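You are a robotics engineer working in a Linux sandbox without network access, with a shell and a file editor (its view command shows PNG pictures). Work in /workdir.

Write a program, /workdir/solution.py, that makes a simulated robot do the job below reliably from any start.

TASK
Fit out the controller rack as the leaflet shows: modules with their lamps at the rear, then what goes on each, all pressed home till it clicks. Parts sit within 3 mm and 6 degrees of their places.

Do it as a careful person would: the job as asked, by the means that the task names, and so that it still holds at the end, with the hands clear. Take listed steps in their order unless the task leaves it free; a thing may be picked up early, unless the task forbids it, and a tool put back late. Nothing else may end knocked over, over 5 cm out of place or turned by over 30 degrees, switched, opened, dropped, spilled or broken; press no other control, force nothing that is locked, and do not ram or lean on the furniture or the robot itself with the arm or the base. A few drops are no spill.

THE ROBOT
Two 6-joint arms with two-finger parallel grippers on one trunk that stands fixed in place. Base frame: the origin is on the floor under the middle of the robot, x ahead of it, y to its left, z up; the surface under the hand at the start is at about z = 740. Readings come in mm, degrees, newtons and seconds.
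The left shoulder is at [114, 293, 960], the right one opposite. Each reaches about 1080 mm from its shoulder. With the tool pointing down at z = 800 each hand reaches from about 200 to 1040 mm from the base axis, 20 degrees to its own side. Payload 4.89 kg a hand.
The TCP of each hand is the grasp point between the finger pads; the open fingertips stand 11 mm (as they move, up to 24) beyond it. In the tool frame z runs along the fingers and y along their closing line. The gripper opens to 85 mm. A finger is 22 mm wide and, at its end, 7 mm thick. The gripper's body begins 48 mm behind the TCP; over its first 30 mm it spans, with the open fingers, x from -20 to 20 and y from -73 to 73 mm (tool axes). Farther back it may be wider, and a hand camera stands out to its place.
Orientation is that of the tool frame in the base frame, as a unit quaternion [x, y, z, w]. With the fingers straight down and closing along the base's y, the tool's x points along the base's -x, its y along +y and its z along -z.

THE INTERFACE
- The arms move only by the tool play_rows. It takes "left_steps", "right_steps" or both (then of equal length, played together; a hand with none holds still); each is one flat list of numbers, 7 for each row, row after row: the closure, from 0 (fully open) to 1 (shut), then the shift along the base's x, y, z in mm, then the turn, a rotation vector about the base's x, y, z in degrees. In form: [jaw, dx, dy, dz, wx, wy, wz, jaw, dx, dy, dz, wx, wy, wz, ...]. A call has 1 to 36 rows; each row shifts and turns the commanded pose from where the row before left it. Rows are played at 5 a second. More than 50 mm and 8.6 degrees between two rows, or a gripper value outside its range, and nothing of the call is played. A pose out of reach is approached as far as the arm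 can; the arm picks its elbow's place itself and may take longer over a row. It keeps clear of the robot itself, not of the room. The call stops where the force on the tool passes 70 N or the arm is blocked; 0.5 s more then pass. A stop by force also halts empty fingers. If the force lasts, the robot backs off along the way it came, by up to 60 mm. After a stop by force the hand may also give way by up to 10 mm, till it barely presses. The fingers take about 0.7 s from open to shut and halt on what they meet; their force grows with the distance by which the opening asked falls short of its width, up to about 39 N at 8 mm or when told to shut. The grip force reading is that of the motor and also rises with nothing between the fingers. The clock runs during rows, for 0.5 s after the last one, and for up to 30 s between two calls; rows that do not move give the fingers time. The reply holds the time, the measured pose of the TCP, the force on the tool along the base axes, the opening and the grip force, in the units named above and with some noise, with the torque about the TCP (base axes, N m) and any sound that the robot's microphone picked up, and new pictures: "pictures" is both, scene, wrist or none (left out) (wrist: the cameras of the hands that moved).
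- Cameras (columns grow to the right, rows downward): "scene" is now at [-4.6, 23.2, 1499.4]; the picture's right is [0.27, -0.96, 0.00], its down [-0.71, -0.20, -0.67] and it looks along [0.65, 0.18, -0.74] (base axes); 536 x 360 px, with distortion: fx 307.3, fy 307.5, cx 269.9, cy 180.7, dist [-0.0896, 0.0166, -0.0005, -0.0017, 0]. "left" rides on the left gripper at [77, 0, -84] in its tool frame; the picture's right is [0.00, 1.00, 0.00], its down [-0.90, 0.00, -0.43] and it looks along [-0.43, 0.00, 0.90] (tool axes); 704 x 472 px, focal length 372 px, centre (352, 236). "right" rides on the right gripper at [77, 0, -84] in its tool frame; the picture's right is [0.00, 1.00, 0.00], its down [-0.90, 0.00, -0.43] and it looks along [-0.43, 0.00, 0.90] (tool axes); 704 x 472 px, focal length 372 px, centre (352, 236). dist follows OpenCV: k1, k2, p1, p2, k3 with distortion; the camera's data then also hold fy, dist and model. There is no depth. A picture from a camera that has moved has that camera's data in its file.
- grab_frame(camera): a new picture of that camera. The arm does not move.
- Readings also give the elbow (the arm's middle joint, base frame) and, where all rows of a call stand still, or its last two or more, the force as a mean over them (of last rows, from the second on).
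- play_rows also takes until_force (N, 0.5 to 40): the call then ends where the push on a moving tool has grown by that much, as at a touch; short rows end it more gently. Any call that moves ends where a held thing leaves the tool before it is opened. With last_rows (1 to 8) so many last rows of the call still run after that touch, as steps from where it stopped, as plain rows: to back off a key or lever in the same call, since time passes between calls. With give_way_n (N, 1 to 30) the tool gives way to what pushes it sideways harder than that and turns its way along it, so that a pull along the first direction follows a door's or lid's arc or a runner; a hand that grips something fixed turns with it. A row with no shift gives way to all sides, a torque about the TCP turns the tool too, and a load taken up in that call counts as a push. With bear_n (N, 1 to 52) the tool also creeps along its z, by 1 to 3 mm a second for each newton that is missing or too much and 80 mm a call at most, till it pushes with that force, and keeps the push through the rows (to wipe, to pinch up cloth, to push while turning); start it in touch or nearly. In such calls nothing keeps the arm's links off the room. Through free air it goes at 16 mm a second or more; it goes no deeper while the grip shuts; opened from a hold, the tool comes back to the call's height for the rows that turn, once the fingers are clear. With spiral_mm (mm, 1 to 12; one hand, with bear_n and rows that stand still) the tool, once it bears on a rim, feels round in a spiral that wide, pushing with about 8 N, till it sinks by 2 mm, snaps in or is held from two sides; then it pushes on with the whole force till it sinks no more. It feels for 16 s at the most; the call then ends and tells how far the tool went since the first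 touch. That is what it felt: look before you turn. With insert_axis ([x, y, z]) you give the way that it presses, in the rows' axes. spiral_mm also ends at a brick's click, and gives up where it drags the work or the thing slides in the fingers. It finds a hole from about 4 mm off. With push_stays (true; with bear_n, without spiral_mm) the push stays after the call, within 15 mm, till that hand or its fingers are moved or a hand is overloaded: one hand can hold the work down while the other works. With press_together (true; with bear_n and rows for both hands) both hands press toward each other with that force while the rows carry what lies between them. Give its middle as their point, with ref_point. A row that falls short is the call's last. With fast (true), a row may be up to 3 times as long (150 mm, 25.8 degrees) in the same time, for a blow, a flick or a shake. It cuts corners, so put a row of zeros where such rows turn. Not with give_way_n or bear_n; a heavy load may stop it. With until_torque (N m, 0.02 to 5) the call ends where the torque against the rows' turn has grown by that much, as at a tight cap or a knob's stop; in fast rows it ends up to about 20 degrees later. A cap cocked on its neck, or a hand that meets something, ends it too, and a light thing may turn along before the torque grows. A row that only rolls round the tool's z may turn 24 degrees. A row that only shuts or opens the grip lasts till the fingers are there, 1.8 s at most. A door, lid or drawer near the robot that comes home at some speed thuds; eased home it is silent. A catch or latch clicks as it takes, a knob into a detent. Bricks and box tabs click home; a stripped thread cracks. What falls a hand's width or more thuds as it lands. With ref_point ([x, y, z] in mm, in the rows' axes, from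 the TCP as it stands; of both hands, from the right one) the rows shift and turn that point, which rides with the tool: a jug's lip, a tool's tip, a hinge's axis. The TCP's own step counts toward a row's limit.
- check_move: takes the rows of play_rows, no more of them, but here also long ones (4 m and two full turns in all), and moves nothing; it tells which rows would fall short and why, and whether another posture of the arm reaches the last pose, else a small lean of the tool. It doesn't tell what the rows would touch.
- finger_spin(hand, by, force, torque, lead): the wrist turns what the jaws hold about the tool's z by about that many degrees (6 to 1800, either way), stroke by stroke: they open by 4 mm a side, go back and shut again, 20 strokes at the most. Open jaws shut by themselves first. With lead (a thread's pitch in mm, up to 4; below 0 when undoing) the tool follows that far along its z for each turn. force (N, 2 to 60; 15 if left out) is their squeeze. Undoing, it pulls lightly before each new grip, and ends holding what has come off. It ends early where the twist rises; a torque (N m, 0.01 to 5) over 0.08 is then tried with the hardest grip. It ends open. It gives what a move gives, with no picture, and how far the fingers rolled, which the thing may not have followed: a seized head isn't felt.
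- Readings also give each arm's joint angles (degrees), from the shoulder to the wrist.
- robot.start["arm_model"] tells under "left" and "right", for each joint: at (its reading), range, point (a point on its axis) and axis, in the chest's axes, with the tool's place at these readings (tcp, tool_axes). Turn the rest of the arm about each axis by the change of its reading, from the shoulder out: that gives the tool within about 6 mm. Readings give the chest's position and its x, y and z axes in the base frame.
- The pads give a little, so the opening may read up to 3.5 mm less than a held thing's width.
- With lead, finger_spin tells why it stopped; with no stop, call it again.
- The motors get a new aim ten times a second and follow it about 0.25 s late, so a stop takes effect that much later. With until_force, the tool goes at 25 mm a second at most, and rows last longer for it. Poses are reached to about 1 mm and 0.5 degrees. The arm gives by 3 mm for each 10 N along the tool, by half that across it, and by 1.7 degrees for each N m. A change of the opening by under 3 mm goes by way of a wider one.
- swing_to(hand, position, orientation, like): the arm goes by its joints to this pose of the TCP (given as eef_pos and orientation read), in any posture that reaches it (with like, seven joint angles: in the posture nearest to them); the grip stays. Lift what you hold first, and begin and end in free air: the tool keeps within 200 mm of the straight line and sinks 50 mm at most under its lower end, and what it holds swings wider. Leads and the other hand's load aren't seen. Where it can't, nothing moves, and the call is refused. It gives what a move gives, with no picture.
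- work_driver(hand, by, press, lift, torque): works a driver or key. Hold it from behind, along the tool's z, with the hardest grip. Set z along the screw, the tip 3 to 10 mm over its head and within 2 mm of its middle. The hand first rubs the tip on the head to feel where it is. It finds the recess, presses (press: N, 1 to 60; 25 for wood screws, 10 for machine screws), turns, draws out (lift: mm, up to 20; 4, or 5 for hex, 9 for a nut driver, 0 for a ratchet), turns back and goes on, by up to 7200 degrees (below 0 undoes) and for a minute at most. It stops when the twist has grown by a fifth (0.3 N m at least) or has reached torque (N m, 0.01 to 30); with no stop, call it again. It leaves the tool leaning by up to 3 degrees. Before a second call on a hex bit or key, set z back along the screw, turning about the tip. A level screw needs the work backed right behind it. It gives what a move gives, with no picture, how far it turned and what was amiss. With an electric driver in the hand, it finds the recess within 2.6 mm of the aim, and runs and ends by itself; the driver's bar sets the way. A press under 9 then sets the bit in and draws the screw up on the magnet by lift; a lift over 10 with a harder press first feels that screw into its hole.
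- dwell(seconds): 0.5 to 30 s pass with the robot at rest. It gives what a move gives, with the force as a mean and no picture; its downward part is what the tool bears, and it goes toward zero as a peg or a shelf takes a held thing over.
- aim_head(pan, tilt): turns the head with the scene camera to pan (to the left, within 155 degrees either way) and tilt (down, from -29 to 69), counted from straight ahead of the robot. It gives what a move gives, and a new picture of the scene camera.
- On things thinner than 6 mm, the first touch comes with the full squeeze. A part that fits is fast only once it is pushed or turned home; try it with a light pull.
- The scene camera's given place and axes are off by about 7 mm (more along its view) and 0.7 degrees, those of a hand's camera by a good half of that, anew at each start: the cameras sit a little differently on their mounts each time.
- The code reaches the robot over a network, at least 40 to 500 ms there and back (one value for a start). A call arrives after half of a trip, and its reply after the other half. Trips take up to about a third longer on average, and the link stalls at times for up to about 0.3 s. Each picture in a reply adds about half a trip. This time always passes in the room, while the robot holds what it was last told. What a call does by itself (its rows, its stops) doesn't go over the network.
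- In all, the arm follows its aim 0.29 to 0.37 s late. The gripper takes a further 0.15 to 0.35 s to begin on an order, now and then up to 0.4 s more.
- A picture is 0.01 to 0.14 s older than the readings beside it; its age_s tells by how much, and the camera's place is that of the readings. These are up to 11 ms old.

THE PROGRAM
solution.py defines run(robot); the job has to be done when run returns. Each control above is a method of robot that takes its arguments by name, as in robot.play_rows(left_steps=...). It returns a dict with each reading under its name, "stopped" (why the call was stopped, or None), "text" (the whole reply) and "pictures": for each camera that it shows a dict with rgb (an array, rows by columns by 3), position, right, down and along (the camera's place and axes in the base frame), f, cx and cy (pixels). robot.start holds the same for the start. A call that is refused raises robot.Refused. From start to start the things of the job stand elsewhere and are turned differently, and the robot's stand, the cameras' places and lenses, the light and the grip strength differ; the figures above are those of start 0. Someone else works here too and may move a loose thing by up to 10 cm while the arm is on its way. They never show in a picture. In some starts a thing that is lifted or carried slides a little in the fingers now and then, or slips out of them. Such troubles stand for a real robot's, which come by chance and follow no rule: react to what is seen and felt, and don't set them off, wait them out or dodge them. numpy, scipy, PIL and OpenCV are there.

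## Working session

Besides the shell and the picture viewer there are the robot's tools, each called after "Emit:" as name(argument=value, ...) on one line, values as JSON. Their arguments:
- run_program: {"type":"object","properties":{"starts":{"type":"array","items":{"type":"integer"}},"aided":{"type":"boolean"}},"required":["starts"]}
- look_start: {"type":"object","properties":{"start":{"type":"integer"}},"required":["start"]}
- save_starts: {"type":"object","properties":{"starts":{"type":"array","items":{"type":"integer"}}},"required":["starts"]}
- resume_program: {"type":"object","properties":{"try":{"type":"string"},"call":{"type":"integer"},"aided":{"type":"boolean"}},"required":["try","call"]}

Start 0 reads:
clock: 0.0
left_eef_pos: [466.5, 448.1, 1047.1]
left_orientation: [0.0, 1.0, 0.0, 0.0]
left_force: [1.1, 0.3, -0.7]
left_torque: [-0.03, 0.0, 0.0]
left_grip_width: 85.2
left_grasp_force: 0.1
left_joint angles: [-23.2, -13.3, 0.0, 115.8, 102.5, 90.0, -23.2]
left_elbow: [-28.1, 374.1, 1376.3]
right_eef_pos: [559.3, -37.8, 1044.8]
right_orientation: [0.0, 1.0, 0.0, 0.0]
right_force: [0.0, 0.4, 0.0]
right_torque: [0.02, -0.03, -0.01]
right_grip_width: 85.1
right_grasp_force: 0.0
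right_joint angles: [25.1, 17.8, 0.0, 83.7, 101.5, 90.0, 25.2]
right_elbow: [174.2, -360.0, 1364.1]
chest position: [-0.1, 0.1, 959.9]
chest axes: [[1.0, -0.0002, 0.0], [0.0002, 1.0, 0.0], [0.0, 0.0, 1.0]]
head pan, tilt: [15.9, 47.6]
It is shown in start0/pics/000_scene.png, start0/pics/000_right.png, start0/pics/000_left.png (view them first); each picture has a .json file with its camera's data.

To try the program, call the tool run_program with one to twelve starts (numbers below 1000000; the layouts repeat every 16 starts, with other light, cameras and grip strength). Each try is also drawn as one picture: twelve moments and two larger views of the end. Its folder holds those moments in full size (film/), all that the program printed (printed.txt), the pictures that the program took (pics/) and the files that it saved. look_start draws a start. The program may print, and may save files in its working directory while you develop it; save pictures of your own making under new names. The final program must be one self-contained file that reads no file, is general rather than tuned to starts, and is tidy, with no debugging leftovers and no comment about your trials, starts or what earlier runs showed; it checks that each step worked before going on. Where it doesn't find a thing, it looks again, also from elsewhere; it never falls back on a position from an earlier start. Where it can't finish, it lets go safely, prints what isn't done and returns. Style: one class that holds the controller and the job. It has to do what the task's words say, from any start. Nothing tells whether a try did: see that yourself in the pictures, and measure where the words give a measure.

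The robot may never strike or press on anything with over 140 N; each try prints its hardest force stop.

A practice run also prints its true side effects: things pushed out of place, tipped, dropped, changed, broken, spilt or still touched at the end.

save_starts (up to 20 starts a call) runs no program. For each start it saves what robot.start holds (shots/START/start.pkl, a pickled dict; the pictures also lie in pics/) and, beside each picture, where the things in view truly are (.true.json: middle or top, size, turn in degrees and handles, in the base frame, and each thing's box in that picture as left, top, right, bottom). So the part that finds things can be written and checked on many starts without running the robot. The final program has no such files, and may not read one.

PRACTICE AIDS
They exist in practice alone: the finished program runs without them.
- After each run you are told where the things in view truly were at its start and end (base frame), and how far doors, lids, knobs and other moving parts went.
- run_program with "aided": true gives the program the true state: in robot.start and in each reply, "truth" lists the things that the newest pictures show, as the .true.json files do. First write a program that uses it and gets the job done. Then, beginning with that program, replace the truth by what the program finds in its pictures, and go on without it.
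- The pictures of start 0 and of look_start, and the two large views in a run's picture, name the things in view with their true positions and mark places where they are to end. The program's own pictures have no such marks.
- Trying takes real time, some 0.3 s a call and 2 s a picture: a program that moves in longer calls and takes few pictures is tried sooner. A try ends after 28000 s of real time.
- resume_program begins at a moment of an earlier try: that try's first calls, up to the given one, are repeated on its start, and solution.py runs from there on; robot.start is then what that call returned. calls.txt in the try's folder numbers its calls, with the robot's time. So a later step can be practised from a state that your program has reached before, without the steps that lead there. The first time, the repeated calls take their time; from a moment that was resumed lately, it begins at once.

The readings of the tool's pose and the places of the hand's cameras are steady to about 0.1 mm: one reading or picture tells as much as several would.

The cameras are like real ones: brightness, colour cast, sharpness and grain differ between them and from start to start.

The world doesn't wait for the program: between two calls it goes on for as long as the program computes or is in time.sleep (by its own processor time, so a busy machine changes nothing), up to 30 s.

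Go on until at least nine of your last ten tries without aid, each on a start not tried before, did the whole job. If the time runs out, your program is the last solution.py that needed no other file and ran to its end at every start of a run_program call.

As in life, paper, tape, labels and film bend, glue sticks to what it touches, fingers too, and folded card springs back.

```bash
cd /workdir; ls -laR . | head -50; cat start0/pics/*.json; nproc; free -g; python3 -c "import cv2, numpy, scipy; print(cv2.__version__, numpy.__version__, scipy.__version__)"
```

```text
.:
total 16
drwxr-xr-x  4 agent agent 4096 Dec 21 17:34 .
drwxr-xr-x 22 root  root  4096 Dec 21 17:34 ..
drwxr-xr-x  2 agent agent 4096 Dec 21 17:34 pics
drwxr-xr-x  3 agent agent 4096 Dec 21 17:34 start0

./pics:
total 8
drwxr-xr-x 2 agent agent 4096 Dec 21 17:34 .
drwxr-xr-x 4 agent agent 4096 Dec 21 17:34 ..

./start0:
total 12
drwxr-xr-x 3 agent agent 4096 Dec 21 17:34 .
drwxr-xr-x 4 agent agent 4096 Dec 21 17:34 ..
drwxr-xr-x 2 agent agent 4096 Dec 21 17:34 pics

./start0/pics:
total 1032
drwxr-xr-x 2 agent agent   4096 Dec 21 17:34 .
drwxr-xr-x 3 agent agent   4096 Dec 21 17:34 ..
-rw-r--r-- 1 agent agent    193 Jan  1  1970 000_left.json
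-rw-r--r-- 1 agent agent 383160 Jan  1  1970 000_left.png
-rw-r--r-- 1 agent agent    192 Jan  1  1970 000_right.json
-rw-r--r-- 1 agent agent 384785 Jan  1  1970 000_right.png
-rw-r--r-- 1 agent agent    270 Jan  1  1970 000_scene.json
-rw-r--r-- 1 agent agent 264962 Jan  1  1970 000_scene.png
{"position": [389.3, 447.6, 1131.9], "right": [0.0004, 1.0, 0.0011], "down": [0.9025, -0.0008, 0.4307], "along": [0.4307, 0.0008, -0.9025], "f": 371.6, "cx": 352.0, "cy": 236.0, "age_s": 0.017}{"position": [482.4, -38.0, 1128.7], "right": [0.0004, 1.0, 0.0016], "down": [0.9024, -0.001, 0.4311], "along": [0.4311, 0.0013, -0.9024], "f": 371.6, "cx": 352.0, "cy": 236.0, "age_s": 0.035}{"position": [-4.6, 23.2, 1499.4], "right": [0.2732, -0.962, 0.0], "down": [-0.71, -0.2016, -0.6748], "along": [0.6491, 0.1843, -0.738], "f": 307.3, "cx": 269.9, "cy": 180.7, "fy": 307.5, "dist": [-0.0896, 0.0166, -0.0005, -0.0017, 0], "model": "radial", "age_s": 0.046}2
               total        used        free      shared  buff/cache   available
Mem:               3           0           3           0           0           3
Swap:              0           0           0
4.12.0 2.3.5 1.16.1
```

View /workdir/start0/pics/000_scene.png

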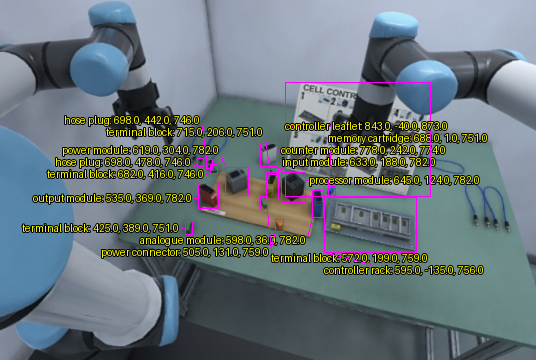

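View /workdir/start0/pics/000_right.png

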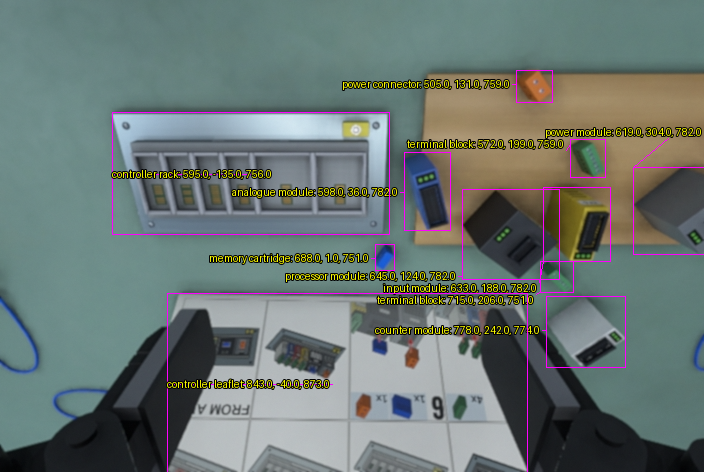

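View /workdir/start0/pics/000_left.png

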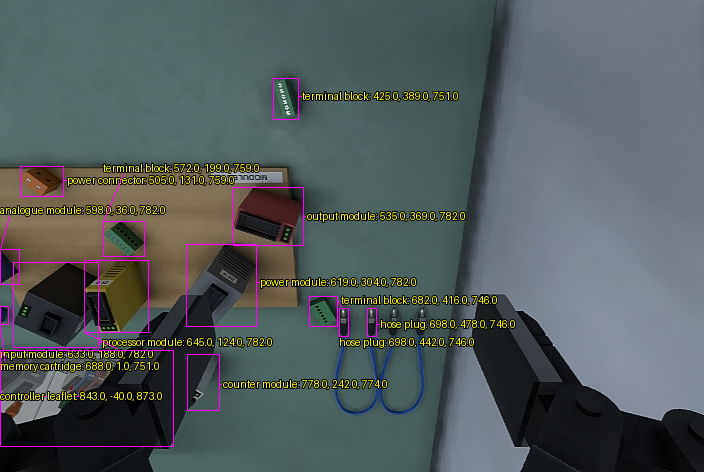

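Emit:
save_starts(starts=[0,1,2,3,4,5,6,7,8,9,10,11,12,13,14,15])

```text
shots/0: start.pkl, pics/000_scene.true.json, pics/000_right.true.json, pics/000_left.true.json
shots/1: start.pkl, pics/000_scene.true.json, pics/000_right.true.json, pics/000_left.true.json
shots/2: start.pkl, pics/000_scene.true.json, pics/000_right.true.json, pics/000_left.true.json
shots/3: start.pkl, pics/000_scene.true.json, pics/000_right.true.json, pics/000_left.true.json
shots/4: start.pkl, pics/000_scene.true.json, pics/000_right.true.json, pics/000_left.true.json
shots/5: start.pkl, pics/000_scene.true.json, pics/000_right.true.json, pics/000_left.true.json
shots/6: start.pkl, pics/000_scene.true.json, pics/000_right.true.json, pics/000_left.true.json
shots/7: start.pkl, pics/000_scene.true.json, pics/000_right.true.json, pics/000_left.true.json
shots/8: start.pkl, pics/000_scene.true.json, pics/000_right.true.json, pics/000_left.true.json
shots/9: start.pkl, pics/000_scene.true.json, pics/000_right.true.json, pics/000_left.true.json
shots/10: start.pkl, pics/000_scene.true.json, pics/000_right.true.json, pics/000_left.true.json
shots/11: start.pkl, pics/000_scene.true.json, pics/000_right.true.json, pics/000_left.true.json
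shots/12: start.pkl, pics/000_scene.true.json, pics/000_right.true.json, pics/000_left.true.json
shots/13: start.pkl, pics/000_scene.true.json, pics/000_right.true.json, pics/000_left.true.json
shots/14: start.pkl, pics/000_scene.true.json, pics/000_right.true.json, pics/000_left.true.json
shots/15: start.pkl, pics/000_scene.true.json, pics/000_right.true.json, pics/000_left.true.json
```

```bash
cd /workdir; ls -la shots/0 shots/0/pics; cat shots/0/pics/000_scene.true.json; echo; python3 -c "
import pickle
d=pickle.load(open('shots/0/start.pkl','rb'))
for k,v in d.items():
    if k=='pictures':
        for c,p in v.items(): print(c,{kk:(vv if kk!='rgb' else vv.shape) for kk,vv in p.items()})
    else: print(k,':',v)
"
```

```text
shots/0:
total 2532
drwxr-xr-x  3 agent agent    4096 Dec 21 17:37 .
drwxr-xr-x 18 agent agent    4096 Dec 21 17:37 ..
drwxr-xr-x  2 agent agent    4096 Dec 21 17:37 pics
-rw-r--r--  1 agent agent 2577427 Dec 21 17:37 start.pkl

shots/0/pics:
total 1020
drwxr-xr-x 2 agent agent   4096 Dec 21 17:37 .
drwxr-xr-x 3 agent agent   4096 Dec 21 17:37 ..
-rw-r--r-- 1 agent agent    193 Jan  1  1970 000_left.json
-rw-r--r-- 1 agent agent 379118 Jan  1  1970 000_left.png
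-rw-r--r-- 1 agent agent   2723 Jan  1  1970 000_left.true.json
-rw-r--r-- 1 agent agent    192 Jan  1  1970 000_right.json
-rw-r--r-- 1 agent agent 380404 Jan  1  1970 000_right.png
-rw-r--r-- 1 agent agent   2650 Jan  1  1970 000_right.true.json
-rw-r--r-- 1 agent agent    270 Jan  1  1970 000_scene.json
-rw-r--r-- 1 agent agent 248860 Jan  1  1970 000_scene.png
-rw-r--r-- 1 agent agent   2795 Jan  1  1970 000_scene.true.json
{"time_s": 0.0, "things": [{"name": "power module", "centre": [619.0, 304.0, 782.0], "size": [44.0, 56.0, 68.0], "yaw": -132.0, "tilt": 0, "foot_top_z": [748.0, 816.0], "box": [225, 167, 248, 195]}, {"name": "processor module", "centre": [645.0, 124.0, 782.0], "size": [52.0, 56.0, 68.0], "yaw": 144.0, "tilt": 0, "foot_top_z": [748.0, 816.0], "box": [281, 172, 305, 202]}, {"name": "input module", "centre": [633.0, 188.0, 782.0], "size": [22.0, 56.0, 68.0], "yaw": -90.0, "tilt": 0, "foot_top_z": [748.0, 816.0], "box": [266, 172, 278, 199]}, {"name": "output module", "centre": [535.0, 369.0, 782.0], "size": [22.0, 56.0, 68.0], "yaw": -21.0, "tilt": 0, "foot_top_z": [748.0, 816.0], "box": [198, 183, 218, 208]}, {"name": "analogue module", "centre": [598.0, 36.0, 782.0], "size": [22.0, 56.0, 68.0], "yaw": 108.0, "tilt": 0, "foot_top_z": [748.0, 816.0], "box": [312, 190, 323, 217]}, {"name": "counter module", "centre": [778.0, 242.0, 774.0], "size": [22.0, 56.0, 68.0], "yaw": 47.0, "tilt": 0, "foot_top_z": [740.0, 808.0], "box": [260, 143, 277, 166]}, {"name": "power connector", "centre": [505.0, 131.0, 759.0], "size": [14.0, 24.0, 22.0], "yaw": -47.0, "tilt": 0, "foot_top_z": [748.0, 770.0], "box": [275, 219, 283, 231]}, {"name": "memory cartridge", "centre": [688.0, 1.0, 751.0], "size": [22.0, 10.0, 22.0], "yaw": 148.0, "tilt": 0, "foot_top_z": [740.0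, 762.0], "box": [328, 186, 335, 195]}, {"name": "terminal block", "centre": [682.0, 416.0, 746.0], "size": [12.0, 34.0, 22.0], "yaw": 88.0, "tilt": 90, "foot_top_z": [740.0, 752.0], "box": [210, 164, 217, 173]}, {"name": "terminal block", "centre": [572.0, 199.0, 759.0], "size": [12.0, 34.0, 22.0], "yaw": -54.0, "tilt": 0, "foot_top_z": [748.0, 770.0], "box": [260, 196, 267, 209]}, {"name": "terminal block", "centre": [715.0, 206.0, 751.0], "size": [12.0, 34.0, 22.0], "yaw": -42.0, "tilt": 0, "foot_top_z": [740.0, 762.0], "box": [269, 167, 278, 174]}, {"name": "terminal block", "centre": [425.0, 389.0, 751.0], "size": [12.0, 34.0, 22.0], "yaw": 104.0, "tilt": 0, "foot_top_z": [740.0, 762.0], "box": [185, 221, 192, 234]}, {"name": "controller rack", "centre": [595.0, -135.0, 756.0], "size": [270.0, 130.0, 32.0], "yaw": -90.0, "tilt": 0, "foot_top_z": [740.0, 772.0], "box": [324, 197, 416, 252]}, {"name": "controller leaflet", "centre": [843.0, -40.0, 873.0], "size": [420.0, 193.0, 265.0], "yaw": -91.0, "tilt": 0, "foot_top_z": [740.0, 1005.0], "box": [285, 82, 430, 196]}, {"name": "hose plug", "centre": [698.0, 442.0, 746.0], "size": [12.0, 10.0, 40.0], "yaw": 90.0, "tilt": 90, "foot_top_z": [740.0, 752.0], "box": [206, 159, 212, 168]}, {"name": "hose plug", "centre": [698.0, 478.0, 746.0], "size": [12.0, 10.0, 40.0], "yaw": -90.0, "tilt": 90, "foot_top_z": [740.0, 752.0], "box": [197, 158, 203, 166]}]}
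stopped : None
text : clock: 0.0
left_eef_pos: [466.5, 448.1, 1047.1]
left_orientation: [0.0, 1.0, 0.0, 0.0]
left_force: [1.1, 0.3, -0.7]
left_torque: [-0.03, 0.0, 0.0]
left_grip_width: 85.2
left_grasp_force: 0.1
left_joint angles: [-23.2, -13.3, 0.0, 115.8, 102.5, 90.0, -23.2]
left_elbow: [-28.1, 374.1, 1376.3]
right_eef_pos: [559.3, -37.8, 1044.8]
right_orientation: [0.0, 1.0, 0.0, 0.0]
right_force: [0.0, 0.4, 0.0]
right_torque: [0.02, -0.03, -0.01]
right_grip_width: 85.1
right_grasp_force: 0.0
right_joint angles: [25.1, 17.8, 0.0, 83.7, 101.5, 90.0, 25.2]
right_elbow: [174.2, -360.0, 1364.1]
chest position: [-0.1, 0.1, 959.9]
chest axes: [[1.0, -0.0002, 0.0], [0.0002, 1.0, 0.0], [0.0, 0.0, 1.0]]
head pan, tilt: [15.9, 47.6]
clock : 0.0
left_eef_pos : [466.5, 448.1, 1047.1]
left_orientation : [0.0, 1.0, 0.0, 0.0]
left_force : [1.1, 0.3, -0.7]
left_torque : [-0.03, 0.0, 0.0]
left_grip_width : 85.2
left_grasp_force : 0.1
left_joint angles : [-23.2, -13.3, 0.0, 115.8, 102.5, 90.0, -23.2]
left_elbow : [-28.1, 374.1, 1376.3]
right_eef_pos : [559.3, -37.8, 1044.8]
right_orientation : [0.0, 1.0, 0.0, 0.0]
right_force : [0.0, 0.4, 0.0]
right_torque : [0.02, -0.03, -0.01]
right_grip_width : 85.1
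right_grasp_force : 0.0
right_joint angles : [25.1, 17.8, 0.0, 83.7, 101.5, 90.0, 25.2]
right_elbow : [174.2, -360.0, 1364.1]
chest position : [-0.1, 0.1, 959.9]
chest axes : [[1.0, -0.0002, 0.0], [0.0002, 1.0, 0.0], [0.0, 0.0, 1.0]]
head pan, tilt : [15.9, 47.6]
scene {'position': array([  -4.6,   23.2, 1499.4]), 'right': array([ 0.2732, -0.962 ,  0.    ]), 'down': array([-0.71  , -0.2016, -0.6748]), 'along': array([ 0.6491,  0.1843, -0.738 ]), 'f': 307.3, 'cx': 269.9, 'cy': 180.7, 'fy': 307.5, 'dist': array([-0.0896,  0.0166, -0.0005, -0.0017,  0.    ]), 'model': 'radial', 'age_s': 0.046, 'rgb': (360, 536, 3)}
right {'position': array([ 482.4,  -38. , 1128.7]), 'right': array([4.0e-04, 1.0e+00, 1.6e-03]), 'down': array([ 0.9024, -0.001 ,  0.4311]), 'along': array([ 0.4311,  0.0013, -0.9024]), 'f': 371.6, 'cx': 352.0, 'cy': 236.0, 'age_s': 0.035, 'rgb': (472, 704, 3)}
left {'position': array([ 389.3,  447.6, 1131.9]), 'right': array([4.0e-04, 1.0e+00, 1.1e-03]), 'down': array([ 9.025e-01, -8.000e-04,  4.307e-01]), 'along': array([ 4.307e-01,  8.000e-04, -9.025e-01]), 'f': 371.6, 'cx': 352.0, 'cy': 236.0, 'age_s': 0.017, 'rgb': (472, 704, 3)}
arm_model : {'left': {'at': [-23.17, -13.35, 0.0, 115.81, 102.47, 90.0, -23.18], 'range': [[-170.0, 170.0], [-95.0, 112.0], [0.0, 0.0], [2.0, 164.0], [-66.0, 273.0], [-170.0, 170.0], [-175.0, 175.0]], 'point': [[60.0, 420.0, 0.0], [114.3, 293.1, 0.0], [114.3, 293.1, 0.0], [-27.4, 375.0, 413.5], [324.4, 525.6, 328.9], [374.4, 408.8, 328.9], [466.3, 448.2, 228.9]], 'axis': [[0.0, 0.0, -1.0], [-0.3935, 0.9193, 0.0], [0.0, 0.0, 0.0], [-0.3935, 0.9193, 0.0], [0.3935, -0.9193, 0.0], [0.9193, 0.3935, 0.0], [0.0, 0.0, 1.0]], 'slides': [False, False, False, False, False, False, False], 'tcp': [466.4, 448.2, 86.8], 'tool_axes': [[-1.0, 0.0002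, 0.0], [0.0002, 1.0, 0.0], [0.0, 0.0, -1.0]]}, 'right': {'at': [25.13, 17.8, 0.0, 83.66, 101.5, 89.96, 25.15], 'range': [[-170.0, 170.0], [-95.0, 112.0], [0.0, 0.0], [2.0, 164.0], [-66.0, 273.0], [-170.0, 170.0], [-175.0, 175.0]], 'point': [[60.0, -420.0, 0.0], [1.4, -295.1, 0.0], [1.4, -295.1, 0.0], [174.7, -358.5, 404.6], [522.5, -195.3, 326.7], [468.6, -80.4, 326.7], [559.1, -37.8, 226.8]], 'axis': [[0.0, 0.0, 1.0], [-0.4246, 0.9054, 0.0], [0.0, 0.0, 0.0], [-0.4246, 0.9054, 0.0], [0.4246, -0.9054, 0.0], [-0.9054, -0.4246, -0.0006], [0.0003, 0.0008, -1.0]], 'slides': [False, False, False, False, False, False, False], 'tcp': [559.2, -37.7, 84.7], 'tool_axes': [[-1.0, 0.0004, -0.0003], [0.0004, 1.0, 0.0008], [0.0003, 0.0008, -1.0]]}}
```

```bash
cd /workdir; mkdir -p w; cat > w/mont.py <<'E'
import cv2, numpy as np, sys
def mont(ims, cols):
    h=max(i.shape[0] for i in ims); w=max(i.shape[1] for i in ims)
    rows=(len(ims)+cols-1)//cols
    o=np.zeros((rows*h,cols*w,3),np.uint8)
    for k,i in enumerate(ims):
        o[k//cols*h:k//cols*h+i.shape[0],k%cols*w:k%cols*w+i.shape[1]]=i
    return o
E
cd w; python3 -c "
from mont import *
ims=[cv2.imread(f'../shots/{s}/pics/000_scene.png') for s in range(16)]
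cv2.imwrite('a.png',mont(ims[:9],3))
cv2.imwrite('b.png',mont(ims[9:],3))
"; cd ..; python3 -c "
import json
for s in range(16):
    T={}
    for c in ['scene','left','right']:
        for t in json.load(open(f'shots/{s}/pics/000_{c}.true.json'))['things']:
            T[(t['name'],tuple(t['centre']))]=t
    print(s, '; '.join(f\"{t['name'][:9]} {[int(v) for v in t['centre']]} {t['yaw']:.0f}\"+(f\" T{t['tilt']}\" if t['tilt'] else '') for t in T.values() if 'hose' not in t['name']))
"
```

```text
0 power mod [619, 304, 782] -132; processor [645, 124, 782] 144; input mod [633, 188, 782] -90; output mo [535, 369, 782] -21; analogue  [598, 36, 782] 108; counter m [778, 242, 774] 47; power con [505, 131, 759] -47; memory ca [688, 1, 751] 148; terminal  [682, 416, 746] 88 T90; terminal  [572, 199, 759] -54; terminal  [715, 206, 751] -42; terminal  [425, 389, 751] 104; controlle [595, -135, 756] -90; controlle [843, -40, 873] -91
1 power mod [783, 353, 782] -90; processor [800, 145, 782] 40; input mod [771, 247, 782] 149; output mo [783, 416, 782] -90; analogue  [771, 54, 768] 84 T56; counter m [559, 259, 774] -50; power con [703, 466, 751] 90; memory ca [659, 358, 759] -122; terminal  [730, 406, 759] 25; terminal  [588, 148, 751] -179; terminal  [652, 499, 751] 168; terminal  [626, 72, 746] -34 T90; controlle [745, -85, 756] -90; module bo [735, 260, 744] -90
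2 power mod [866, 359, 774] 146; processor [733, 121, 782] -90; input mod [774, 195, 782] -105; output mo [660, 447, 751] 96 T90; analogue  [733, 54, 782] -90; counter m [916, 271, 774] 107; power con [656, 513, 751] -127; terminal  [556, -7, 751] -100; terminal  [521, 287, 751] -40; terminal  [577, 162, 751] 24; terminal  [622, 186, 759] 85; controlle [695, -135, 756] -90; module bo [685, 210, 744] -90; controlle [944, -13, 873] -91
3 power mod [651, 414, 782] -89; processor [674, 132, 782] 94; input mod [661, 243, 782] 75; output mo [555, 500, 774] -101; analogue  [589, 110, 782] -19; counter m [633, 290, 782] -90; power con [498, 181, 759] -168; memory ca [565, 336, 759] 1; terminal  [468, 251, 751] 9; terminal  [696, 204, 746] -88 T90; terminal  [483, 112, 756] -101 T19; terminal  [544, 402, 759] 2; controlle [595, -85, 756] -90; module bo [585, 260, 744] -90; controlle [834, 23, 873] -91
4 power mod [523, 369, 774] -82; processor [732, 260, 782] -90; input mod [793, 311, 774] 175; output mo [691, 436, 782] 40; analogue  [682, 144, 782] 105; counter m [733, 340, 782] -90; power con [786, 153, 755] -76 T29; memory ca [664, 513, 751] -99; terminal  [550, 280, 751] -78; terminal  [770, 459, 759] 12; terminal  [770, 530, 751] -154; terminal  [628, 431, 759] 121; controlle [695, -35, 756] -90; controlle [929, 103, 873] -93
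5 power mod [583, 303, 782] -90; processor [617, 111, 782] 175; input mod [694, 242, 774] 54; output mo [697, 352, 774] -68; analogue  [564, 68, 782] 180; counter m [510, 283, 782] 118; power con [458, 469, 751] 126; memory ca [451, 2, 751] 34; terminal  [596, 370, 759] 159; terminal  [371, 225, 751] -86; terminal  [452, 402, 746] -173 T90; terminal  [430, -38, 751] 99
6 power mod [652, 327, 782] 147; processor [711, 117, 782] -18; input mod [733, 188, 782] -90; output mo [873, 249, 774] -58; analogue  [808, 82, 774] 10; counter m [733, 240, 782] -90; power con [606, 40, 759] 50; memory ca [556, 23, 751] 14; terminal  [739, 35, 759] -54; terminal  [784, 140, 756] -78 T21; terminal  [773, 287, 759] -169; terminal  [557, 157, 751] 63; controlle [695, -135, 756] -90; module bo [685, 210, 744] -90
7 power mod [842, 270, 774] -179; processor [589, 117, 782] 12; input mod [760, 160, 751] 150 T90; output mo [690, 325, 782] 71; analogue  [683, 54, 782] -90; counter m [683, 240, 782] -90; power con [536, -59, 751] 84; memory ca [740, 357, 745] -122 T90; terminal  [674, 153, 759] -139; terminal  [444, 57, 751] -54; terminal  [516, 281, 751] -137; terminal  [546, 180, 759] -134; controlle [645, -135, 756] -90; module bo [635, 210, 744] -90; controlle [880, -12, 873] -95
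8 power mod [849, 393, 774] 70; processor [754, 139, 778] 1 T10; input mod [683, 238, 782] -90; output mo [654, 391, 782] 162; analogue  [653, 106, 782] 146; counter m [706, 360, 782] -12; power con [607, 315, 759] -100; memory ca [495, 491, 751] -68; terminal  [609, 203, 759] -29; terminal  [508, 15, 751] 83; terminal  [477, 383, 751] -61; terminal  [550, 307, 759] 159; controlle [645, -85, 756] -90; controlle [893, 21, 873] -88; module bo [635, 260, 744] -90
9 power mod [783, 303, 782] -90; processor [812, 74, 782] -94; input mod [736, 138, 782] -20; output mo [648, 329, 782] -167; analogue  [741, 58, 782] -35; counter m [940, 236, 774] 13; power con [651, 67, 759] -179; memory ca [607, 49, 751] -101; terminal  [687, 201, 759] -70; terminal  [592, 247, 751] -47; terminal  [597, 94, 751] 73; terminal  [892, 345, 751] 166; controlle [745, -135, 756] -90; module bo [735, 210, 744] -90
10 power mod [701, 288, 782] 76; processor [714, 119, 782] -17; input mod [683, 188, 782] -90; output mo [785, 348, 774] -128; analogue  [621, 70, 782] -141; counter m [804, 223, 774] -82; power con [710, 59, 759] -118; memory ca [617, 345, 759] 11; terminal  [534, 325, 756] -68 T18; terminal  [494, 111, 751] -104; terminal  [531, 156, 755] 112 T17; terminal  [546, 207, 759] 38; controlle [645, -135, 756] -90; module bo [635, 210, 744] -90; controlle [874, -25, 873] -91
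11 power mod [705, 315, 778] -84 T9; processor [608, 140, 782] 16; input mod [755, 248, 774] 95; output mo [566, 376, 782] -129; analogue  [657, 66, 782] -57; counter m [618, 274, 782] -126; power con [652, 486, 751] -168; memory ca [461, 300, 751] -77; terminal  [777, 289, 751] -93; terminal  [700, 145, 751] 169; terminal  [451, 197, 751] -98; terminal  [496, 262, 759] -160; controlle [595, -135, 756] -90; controlle [840, -41, 873] -89; module bo [585, 210, 744] -90
12 power mod [761, 316, 774] 51; processor [683, 121, 782] -90; input mod [683, 188, 782] -90; output mo [648, 376, 782] -123; analogue  [666, 43, 782] -5; counter m [633, 273, 782] 90; power con [548, 136, 759] 29; memory ca [585, 220, 759] -55; terminal  [534, 446, 751] 104; terminal  [469, 227, 751] -89; terminal  [538, 12, 751] -132; controlle [645, -135, 756] -90; module bo [635, 210, 744] -90; controlle [892, -15, 873] -89
13 power mod [622, 417, 782] 88; processor [633, 221, 782] -90; input mod [633, 288, 782] -90; output mo [552, 573, 774] 151; analogue  [666, 148, 782] -99; counter m [792, 312, 774] 91; power con [768, 351, 751] -69; memory ca [483, 318, 751] -64; terminal  [497, 84, 751] -28; terminal  [433, 478, 751] 131; terminal  [430, 224, 751] -127; terminal  [612, 340, 759] -29; controlle [595, -35, 756] -90; controlle [837, 64, 873] -88; module bo [585, 310, 744] -90
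14 power mod [785, 297, 774] 80; processor [683, 171, 782] -90; input mod [616, 213, 782] 21; output mo [668, 390, 782] -50; analogue  [683, 104, 782] -90; counter m [683, 290, 782] -90; power con [756, 124, 751] -18; memory ca [808, 385, 751] -140; terminal  [754, 212, 751] -163; terminal  [624, 337, 759] 79; terminal  [538, 427, 757] 112 T25; terminal  [624, 118, 759] -11
15 power mod [643, 368, 782] 157; processor [733, 171, 782] -90; input mod [703, 290, 782] -122; output mo [700, 513, 774] -116; analogue  [756, 93, 782] 120; counter m [878, 334, 774] 123; power con [571, 280, 747] 104 T90; memory ca [945, 374, 751] 57; terminal  [596, 506, 751] 84; terminal  [484, 188, 751] -119; terminal  [672, 86, 759] 13; terminal  [557, 191, 751] -141; module bo [685, 260, 744] -90; controlle [695, -85, 756] -90
```

View /workdir/w/a.png

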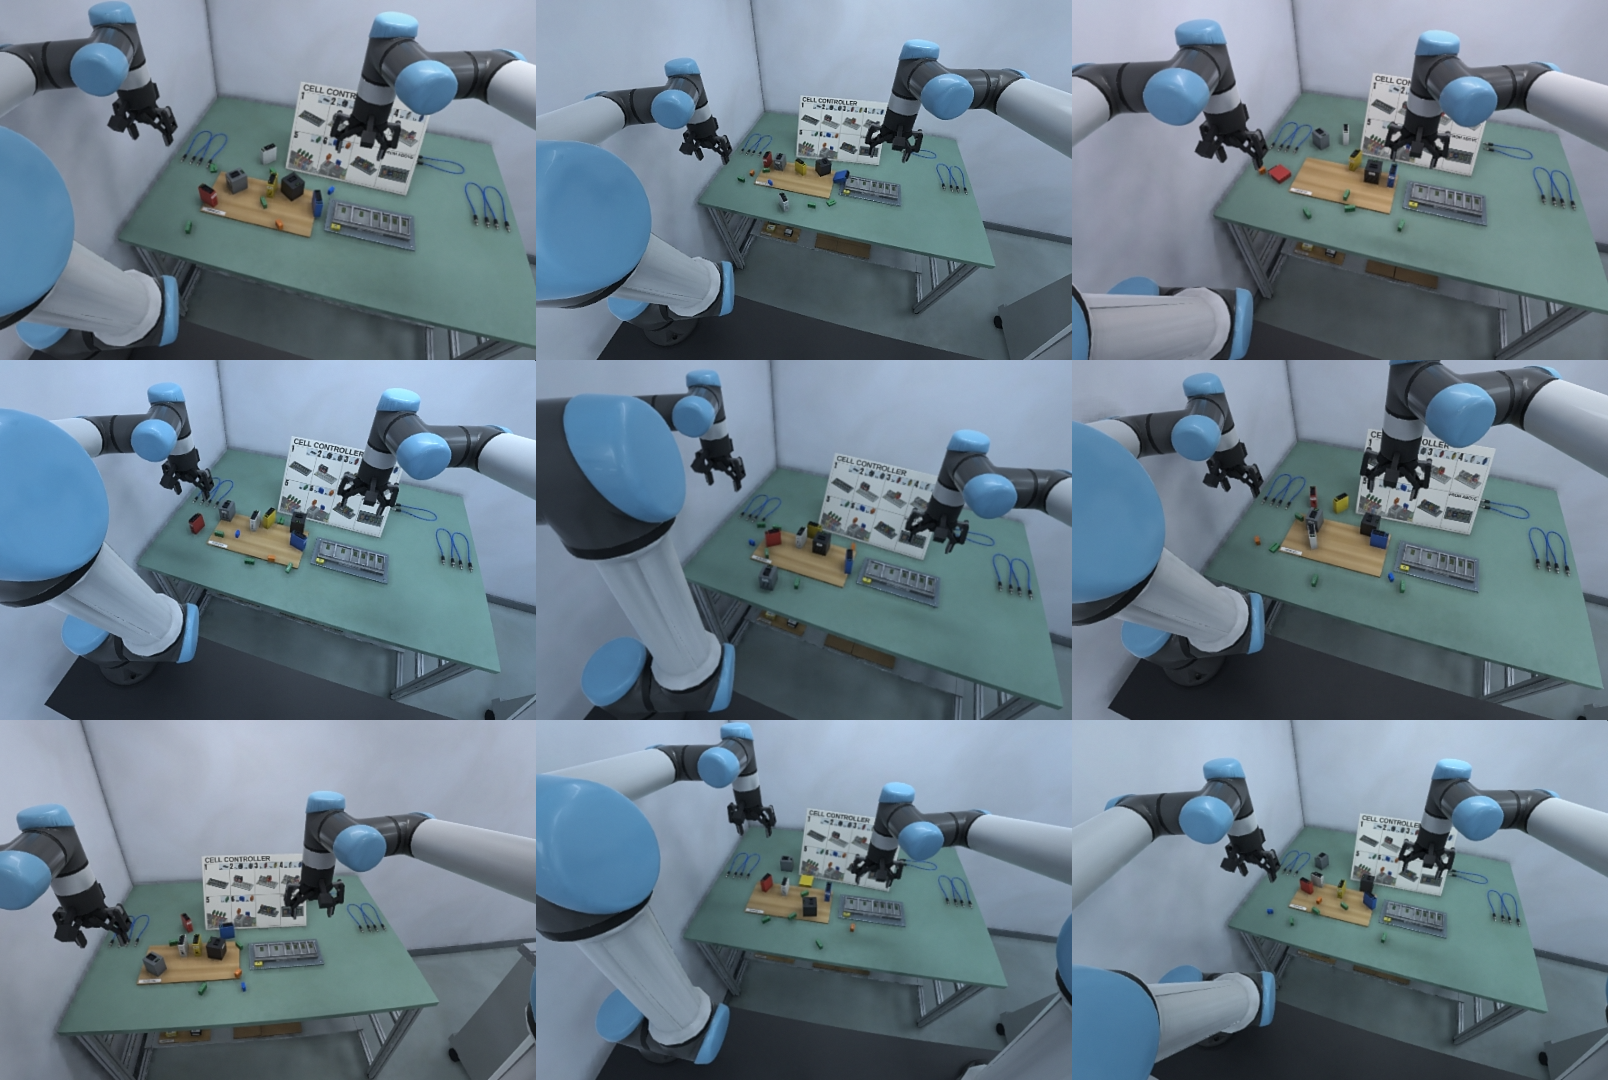

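View /workdir/w/b.png

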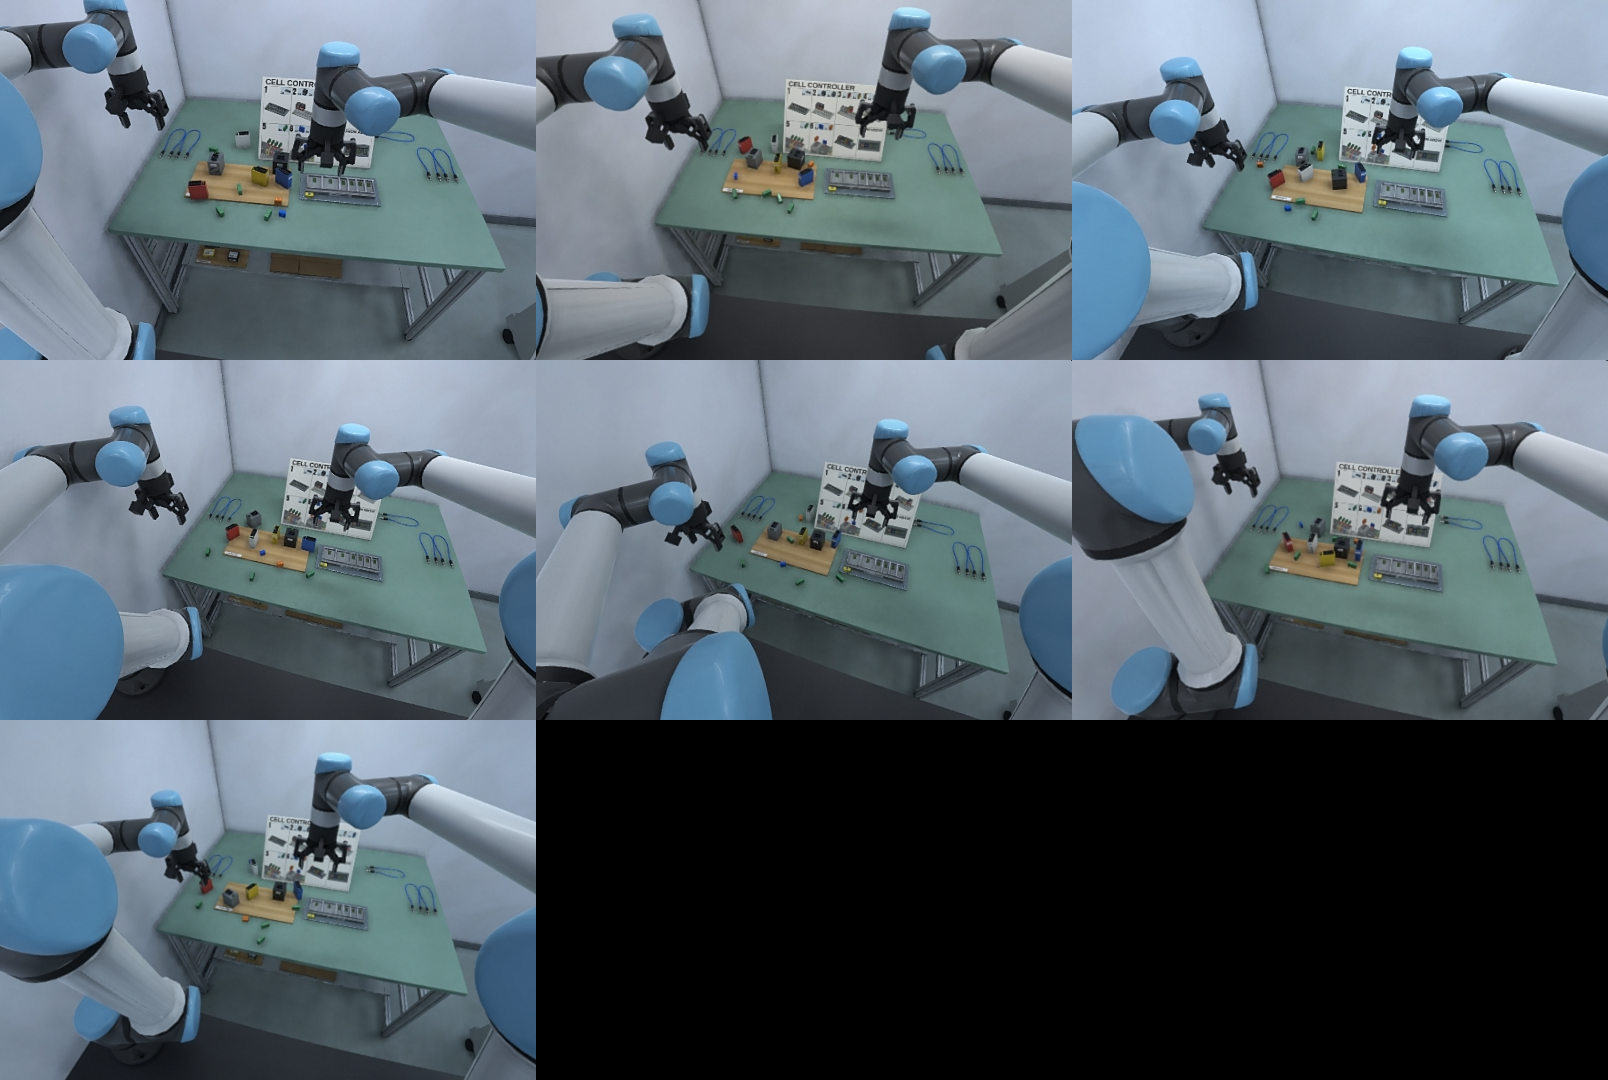

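```bash
cd /workdir; cat > w/base.py <<'E'
import numpy as np, cv2, pickle
from scipy.spatial.transform import Rotation as Rot
DOWN=np.diag([-1.,1.,-1.])
def Rz(a): return Rot.from_euler('z',a,degrees=True).as_matrix()
def Ry(a): return Rot.from_euler('y',a,degrees=True).as_matrix()
def Rx(a): return Rot.from_euler('x',a,degrees=True).as_matrix()
class B:
    def __init__(s,robot):
        s.r=robot; s.last=robot.start; s.jaw={'left':0.,'right':0.}
        s.p={h:np.array(robot.start[h+'_eef_pos']) for h in s.jaw}
        s.R={h:Rot.from_quat(robot.start[h+'_orientation']).as_matrix() for h in s.jaw}
    def pose(s,h): return np.array(s.last[h+'_eef_pos']),Rot.from_quat(s.last[h+'_orientation']).as_matrix()
    def go(s,h,p=None,R=None,jaw=None,step=45,still=1,**kw):
        p=s.p[h] if p is None else np.array(p,float); R=s.R[h] if R is None else R
        if jaw is not None: s.jaw[h]=jaw
        d=p-s.p[h]; w=Rot.from_matrix(R@s.R[h].T).as_rotvec(degrees=True)
        n=int(max(1,np.ceil(np.linalg.norm(d)/step),np.ceil(np.linalg.norm(w)/8.4)))
        rows=[s.jaw[h],*(d/n),*(w/n)]*n+[s.jaw[h],0,0,0,0,0,0]*still
        s.last=s.r.play_rows(**{h+'_steps':[float(v) for v in rows]},**kw)
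        s.p[h],s.R[h]=p,R
        if s.last['stopped']: print('STOP',s.last['stopped'])
        pp,RR=s.pose(h)
        print(h,'at',pp,'err',np.round(pp-p,1),np.round(Rot.from_matrix(RR@R.T).as_rotvec(degrees=True),2),'F',s.last[h+'_force'],'w',s.last[h+'_grip_width'],'t',s.last['clock'])
        return s.last
E
cat w/base.py > solution.py; cat >> solution.py <<'E'
def run(robot):
    b=B(robot)
    T=robot.start['truth']
    print(T if not isinstance(T,list) else T[:2])
    r=b.go('right',[600,-40,1000],Ry(-40)@DOWN,pictures='wrist')
    print(r['text']); print(r.keys())
    b.go('right',[700,60,930],Ry(-35)@DOWN,pictures='wrist')
    b.go('right',[700,-140,930],Ry(-35)@DOWN,pictures='wrist')
    b.go('right',[680,-140,850],Ry(-35)@DOWN,pictures='wrist')
    b.go('right',[680,60,870],Ry(-35)@DOWN,pictures='wrist')
    b.go('right',[600,-135,900],DOWN,pictures='wrist')
    b.go('right',[600,-135,830],DOWN,pictures='wrist')
    b.go('right',[600,-70,810],DOWN,pictures='wrist')
    b.go('right',[600,-70,900],DOWN)
    b.go('right',[620,100,900],DOWN,pictures='wrist')
    b.go('right',[520,130,830],DOWN,pictures='wrist')
    b.go('left',[570,350,900],DOWN,pictures='wrist')
    b.go('left',[430,389,800],DOWN,pictures='wrist')
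E
```

```text
(no output)
```

Emit:
run_program(starts=[0], aided=true)

```text
start 0: the program ran to its end; ended at 24 s after 13 calls; force stops 0; side effects: none; picture: runs/002_start0/film.png
truly, at the start (base frame, mm): power module middle [619.0, 304.0, 782.0], turned -132.0 degrees; processor module middle [645.0, 124.0, 782.0], turned 144.0 degrees; input module middle [633.0, 188.0, 782.0], turned -90.0 degrees; output module middle [535.0, 369.0, 782.0], turned -21.0 degrees; analogue module middle [598.0, 36.0, 782.0], turned 108.0 degrees; counter module middle [778.0, 242.0, 774.0], turned 47.0 degrees; power connector middle [505.0, 131.0, 759.0], turned -47.0 degrees; memory cartridge middle [688.0, 1.0, 751.0], turned 148.0 degrees; terminal block middle [682.0, 416.0, 746.0], turned 88.0 degrees; terminal block middle [572.0, 199.0, 759.0], turned -54.0 degrees; terminal block middle [715.0, 206.0, 751.0], turned -42.0 degrees; terminal block middle [425.0, 389.0, 751.0], turned 104.0 degrees; controller rack middle [595.0, -135.0, 756.0], turned -90.0 degrees; controller leaflet middle [843.0, -40.0, 873.0], turned -91.0 degrees; hose plug middle [698.0, 442.0, 746.0], turned 90.0 degrees; hose plug middle [698.0, 478.0, 746.0], turned -90.0 degrees
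truly, at the end (base frame, mm): power module middle [619.0, 304.0, 782.0], turned -132.0 degrees; processor module middle [645.0, 124.0, 782.0], turned 144.0 degrees; input module middle [633.0, 188.0, 782.0], turned -90.0 degrees; output module middle [535.0, 369.0, 782.0], turned -21.0 degrees; analogue module middle [598.0, 36.0, 782.0], turned 108.0 degrees; counter module middle [778.0, 242.0, 774.0], turned 47.0 degrees; power connector middle [505.0, 131.0, 759.0], turned -47.0 degrees; memory cartridge middle [688.0, 1.0, 751.0], turned 148.0 degrees; terminal block middle [682.0, 416.0, 746.0], turned 88.0 degrees; terminal block middle [572.0, 199.0, 759.0], turned -54.0 degrees; terminal block middle [425.0, 389.0, 751.0], turned 104.0 degrees; module board middle [585.0, 210.0, 744.0], turned -90.0 degrees; hose plug middle [698.0, 442.0, 746.0], turned 90.0 degrees; controller rack middle [595.0, -135.0, 756.0], turned -90.0 degrees; hose plug middle [698.0, 478.0, 746.0], turned -90.0 degrees; hose plug middle [698.0, 507.0, 746.0], turned 90.0 degrees
-0.5, -0.2] w 85.1 t 2.0
clock: 2.0
left_eef_pos: [466.5, 448.1, 1047.1]
left_orientation: [0.0, 1.0, 0.0, 0.0]
left_force: [0.2, -0.5, -0.3]
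left_torque: [-0.04, -0.04, 0.01]
left_grip_width: 85.2
left_grasp_force: 0.1
left_joint angles: [-23.2, -13.3, 0.0, 115.8, 102.5, 90.0, -23.2]
left_elbow: [-28.1, 374.1, 1376.3]
right_eef_pos: [599.8, -39.7, 999.5]
right_orientation: [-0.001, 0.94, 0.001, 0.342]
right_force: [0.0, -0.5, -0.2]
right_torque: [0.0, -0.02, -0.01]
right_grip_width: 85.1
right_grasp_force: 0.0
right_joint angles: [30.3, 17.9, 0.0, 109.5, 163.4, 108.7, 24.0]
right_elbow: [170.3, -351.1, 1364.0]
right joints allow a turn about the tool's z of: [150.0, -200.0]
chest position: [-0.1, 0.1, 959.9]
chest axes: [[1.0, 0.0, 0.0], [0.0, 1.0, 0.0], [0.0, 0.0, 1.0]]
head pan, tilt: [15.9, 47.6]
dict_keys(['stopped', 'text', 'clock', 'left_eef_pos', 'left_orientation', 'left_force', 'left_torque', 'left_grip_width', 'left_grasp_force', 'left_joint angles', 'left_elbow', 'right_eef_pos', 'right_orientation', 'right_force', 'right_torque', 'right_grip_width', 'right_grasp_force', 'right_joint angles', 'right_elbow', "right joints allow a turn about the tool's z of", 'chest position', 'chest axes', 'head pan, tilt', 'truth', 'pictures'])
right at [699.8  60.  929.7] err [-0.2  0.  -0.3] [ 0.14  0.2  -0.07] F [0.0, -0.1, -0.4] w 85.1 t 4.0
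right at [ 699.7 -139.7  928.7] err [-0.3  0.3 -1.3] [ 0.29  0.09 -0.15] F [0.0, 0.3, 0.1] w 85.1 t 6.1
right at [ 680.5 -138.6  849.6] err [ 0.5  1.4 -0.4] [ 0.14  0.09 -0.07] F [-0.4, 0.7, 0.3] w 85.1 t 7.7
right at [679.5  60.8 870.1] err [-0.5  0.8  0.1] [ 0.18  0.09 -0.18] F [-0.1, -0.4, 0.8] w 85.1 t 9.8
right at [ 598.6 -134.1  900.7] err [-1.4  0.9  0.7] [ 0.23 -0.34  0.23] F [-0.5, 0.8, -0.7] w 85.1 t 11.9
right at [ 600.2 -134.7  830.1] err [0.2 0.3 0.1] [ 0.11 -0.23  0.23] F [0.6, 0.3, 0.7] w 85.1 t 13.4
right at [599.7 -68.9 810.9] err [-0.3  1.1  0.9] [ 0.11 -0.23  0.23] F [-0.2, 0.2, -1.2] w 85.1 t 15.0
right at [599.3 -69.3 900.5] err [-0.7  0.7  0.5] [ 0.11 -0.23  0.23] F [0.0, -0.1, -0.2] w 85.1 t 16.5
right at [619.2 101.  899.5] err [-0.8  1.  -0.5] [ 0.11 -0.23  0.23] F [0.4, -0.1, 0.5] w 85.1 t 18.3
right at [520.1 129.6 830.9] err [ 0.1 -0.4  0.9] [ 0.11 -0.34  0.23] F [-0.4, -0.6, -0.3] w 85.1 t 20.1
left at [570.6 350.2 899.8] err [ 0.6  0.2 -0.2] [0.   0.11 0.  ] F [-0.3, 0.1, -0.4] w 85.2 t 22.2
left at [430.  389.5 800.3] err [0.  0.5 0.3] [ 0.   -0.11  0.  ] F [-0.5, 0.2, -0.4] w 85.2 t 24.1
```

```bash
cd /workdir; ls -R runs | head -80; head -c 1500 runs/002_start0/printed.txt; cat runs/002_start0/calls.txt | cut -c1-200
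```

```text
runs:
002_start0

runs/002_start0:
calls.txt
film
film.png
pics
printed.txt
solution.py

runs/002_start0/film:
00_0s.png
01_0s.png
02_6s.png
03_6s.png
04_12s.png
05_12s.png
06_18s.png
07_18s.png
08_24s.png
09_24s.png
10_24s.png
11_24s.png

runs/002_start0/pics:
000_left.json
000_left.png
000_right.json
000_right.png
000_scene.json
000_scene.png
001_right.json
001_right.png
002_right.json
002_right.png
003_right.json
003_right.png
005_right.json
005_right.png
006_right.json
006_right.png
007_right.json
007_right.png
009_right.json
009_right.png
010_right.json
010_right.png
012_right.json
012_right.png
014_right.json
014_right.png
015_left.json
015_left.png
016_left.json
016_left.png
[{'name': 'power module', 'centre': [619.0, 304.0, 782.0], 'size': [44.0, 56.0, 68.0], 'yaw': -132.0, 'tilt': 0, 'foot_top_z': [748.0, 816.0]}, {'name': 'processor module', 'centre': [645.0, 124.0, 782.0], 'size': [52.0, 56.0, 68.0], 'yaw': 144.0, 'tilt': 0, 'foot_top_z': [748.0, 816.0]}]
right at [599.8 -39.7 999.5] err [-0.2  0.3 -0.5] [0.07 0.01 0.15] F [0.0, -0.5, -0.2] w 85.1 t 2.0
clock: 2.0
left_eef_pos: [466.5, 448.1, 1047.1]
left_orientation: [0.0, 1.0, 0.0, 0.0]
left_force: [0.2, -0.5, -0.3]
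left_torque: [-0.04, -0.04, 0.01]
left_grip_width: 85.2
left_grasp_force: 0.1
left_joint angles: [-23.2, -13.3, 0.0, 115.8, 102.5, 90.0, -23.2]
left_elbow: [-28.1, 374.1, 1376.3]
right_eef_pos: [599.8, -39.7, 999.5]
right_orientation: [-0.001, 0.94, 0.001, 0.342]
right_force: [0.0, -0.5, -0.2]
right_torque: [0.0, -0.02, -0.01]
right_grip_width: 85.1
right_grasp_force: 0.0
right_joint angles: [30.3, 17.9, 0.0, 109.5, 163.4, 108.7, 24.0]
right_elbow: [170.3, -351.1, 1364.0]
right joints allow a turn about the tool's z of: [150.0, -200.0]
chest position: [-0.1, 0.1, 959.9]
chest axes: [[1.0, 0.0, 0.0], [0.0, 1.0, 0.0], [0.0, 0.0, 1.0]]
head pan, tilt: [15.9, 47.6]
dict_keys(['stopped', 'text', 'clock', 'left_eef_pos', 'left_orientation', 'left_force', 'left_torque', 'left_grip_width', 'left_grasp_force', 'left_joint angles', 'left_elbow', 'right_eef_pos', 'right_orientation', 'right_force', 'right_torque', 'right_grip_width', 'right_grasp_force', 'right_joint angles', 'right_elbow'1 2.0 s play_rows
2 4.0 s play_rows
3 6.1 s play_rows
4 7.7 s play_rows
5 9.8 s play_rows
6 11.9 s play_rows
7 13.4 s play_rows
8 15.0 s play_rows
9 16.5 s play_rows
10 18.3 s play_rows
11 20.1 s play_rows
12 22.2 s play_rows
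13 24.1 s play_rows
```

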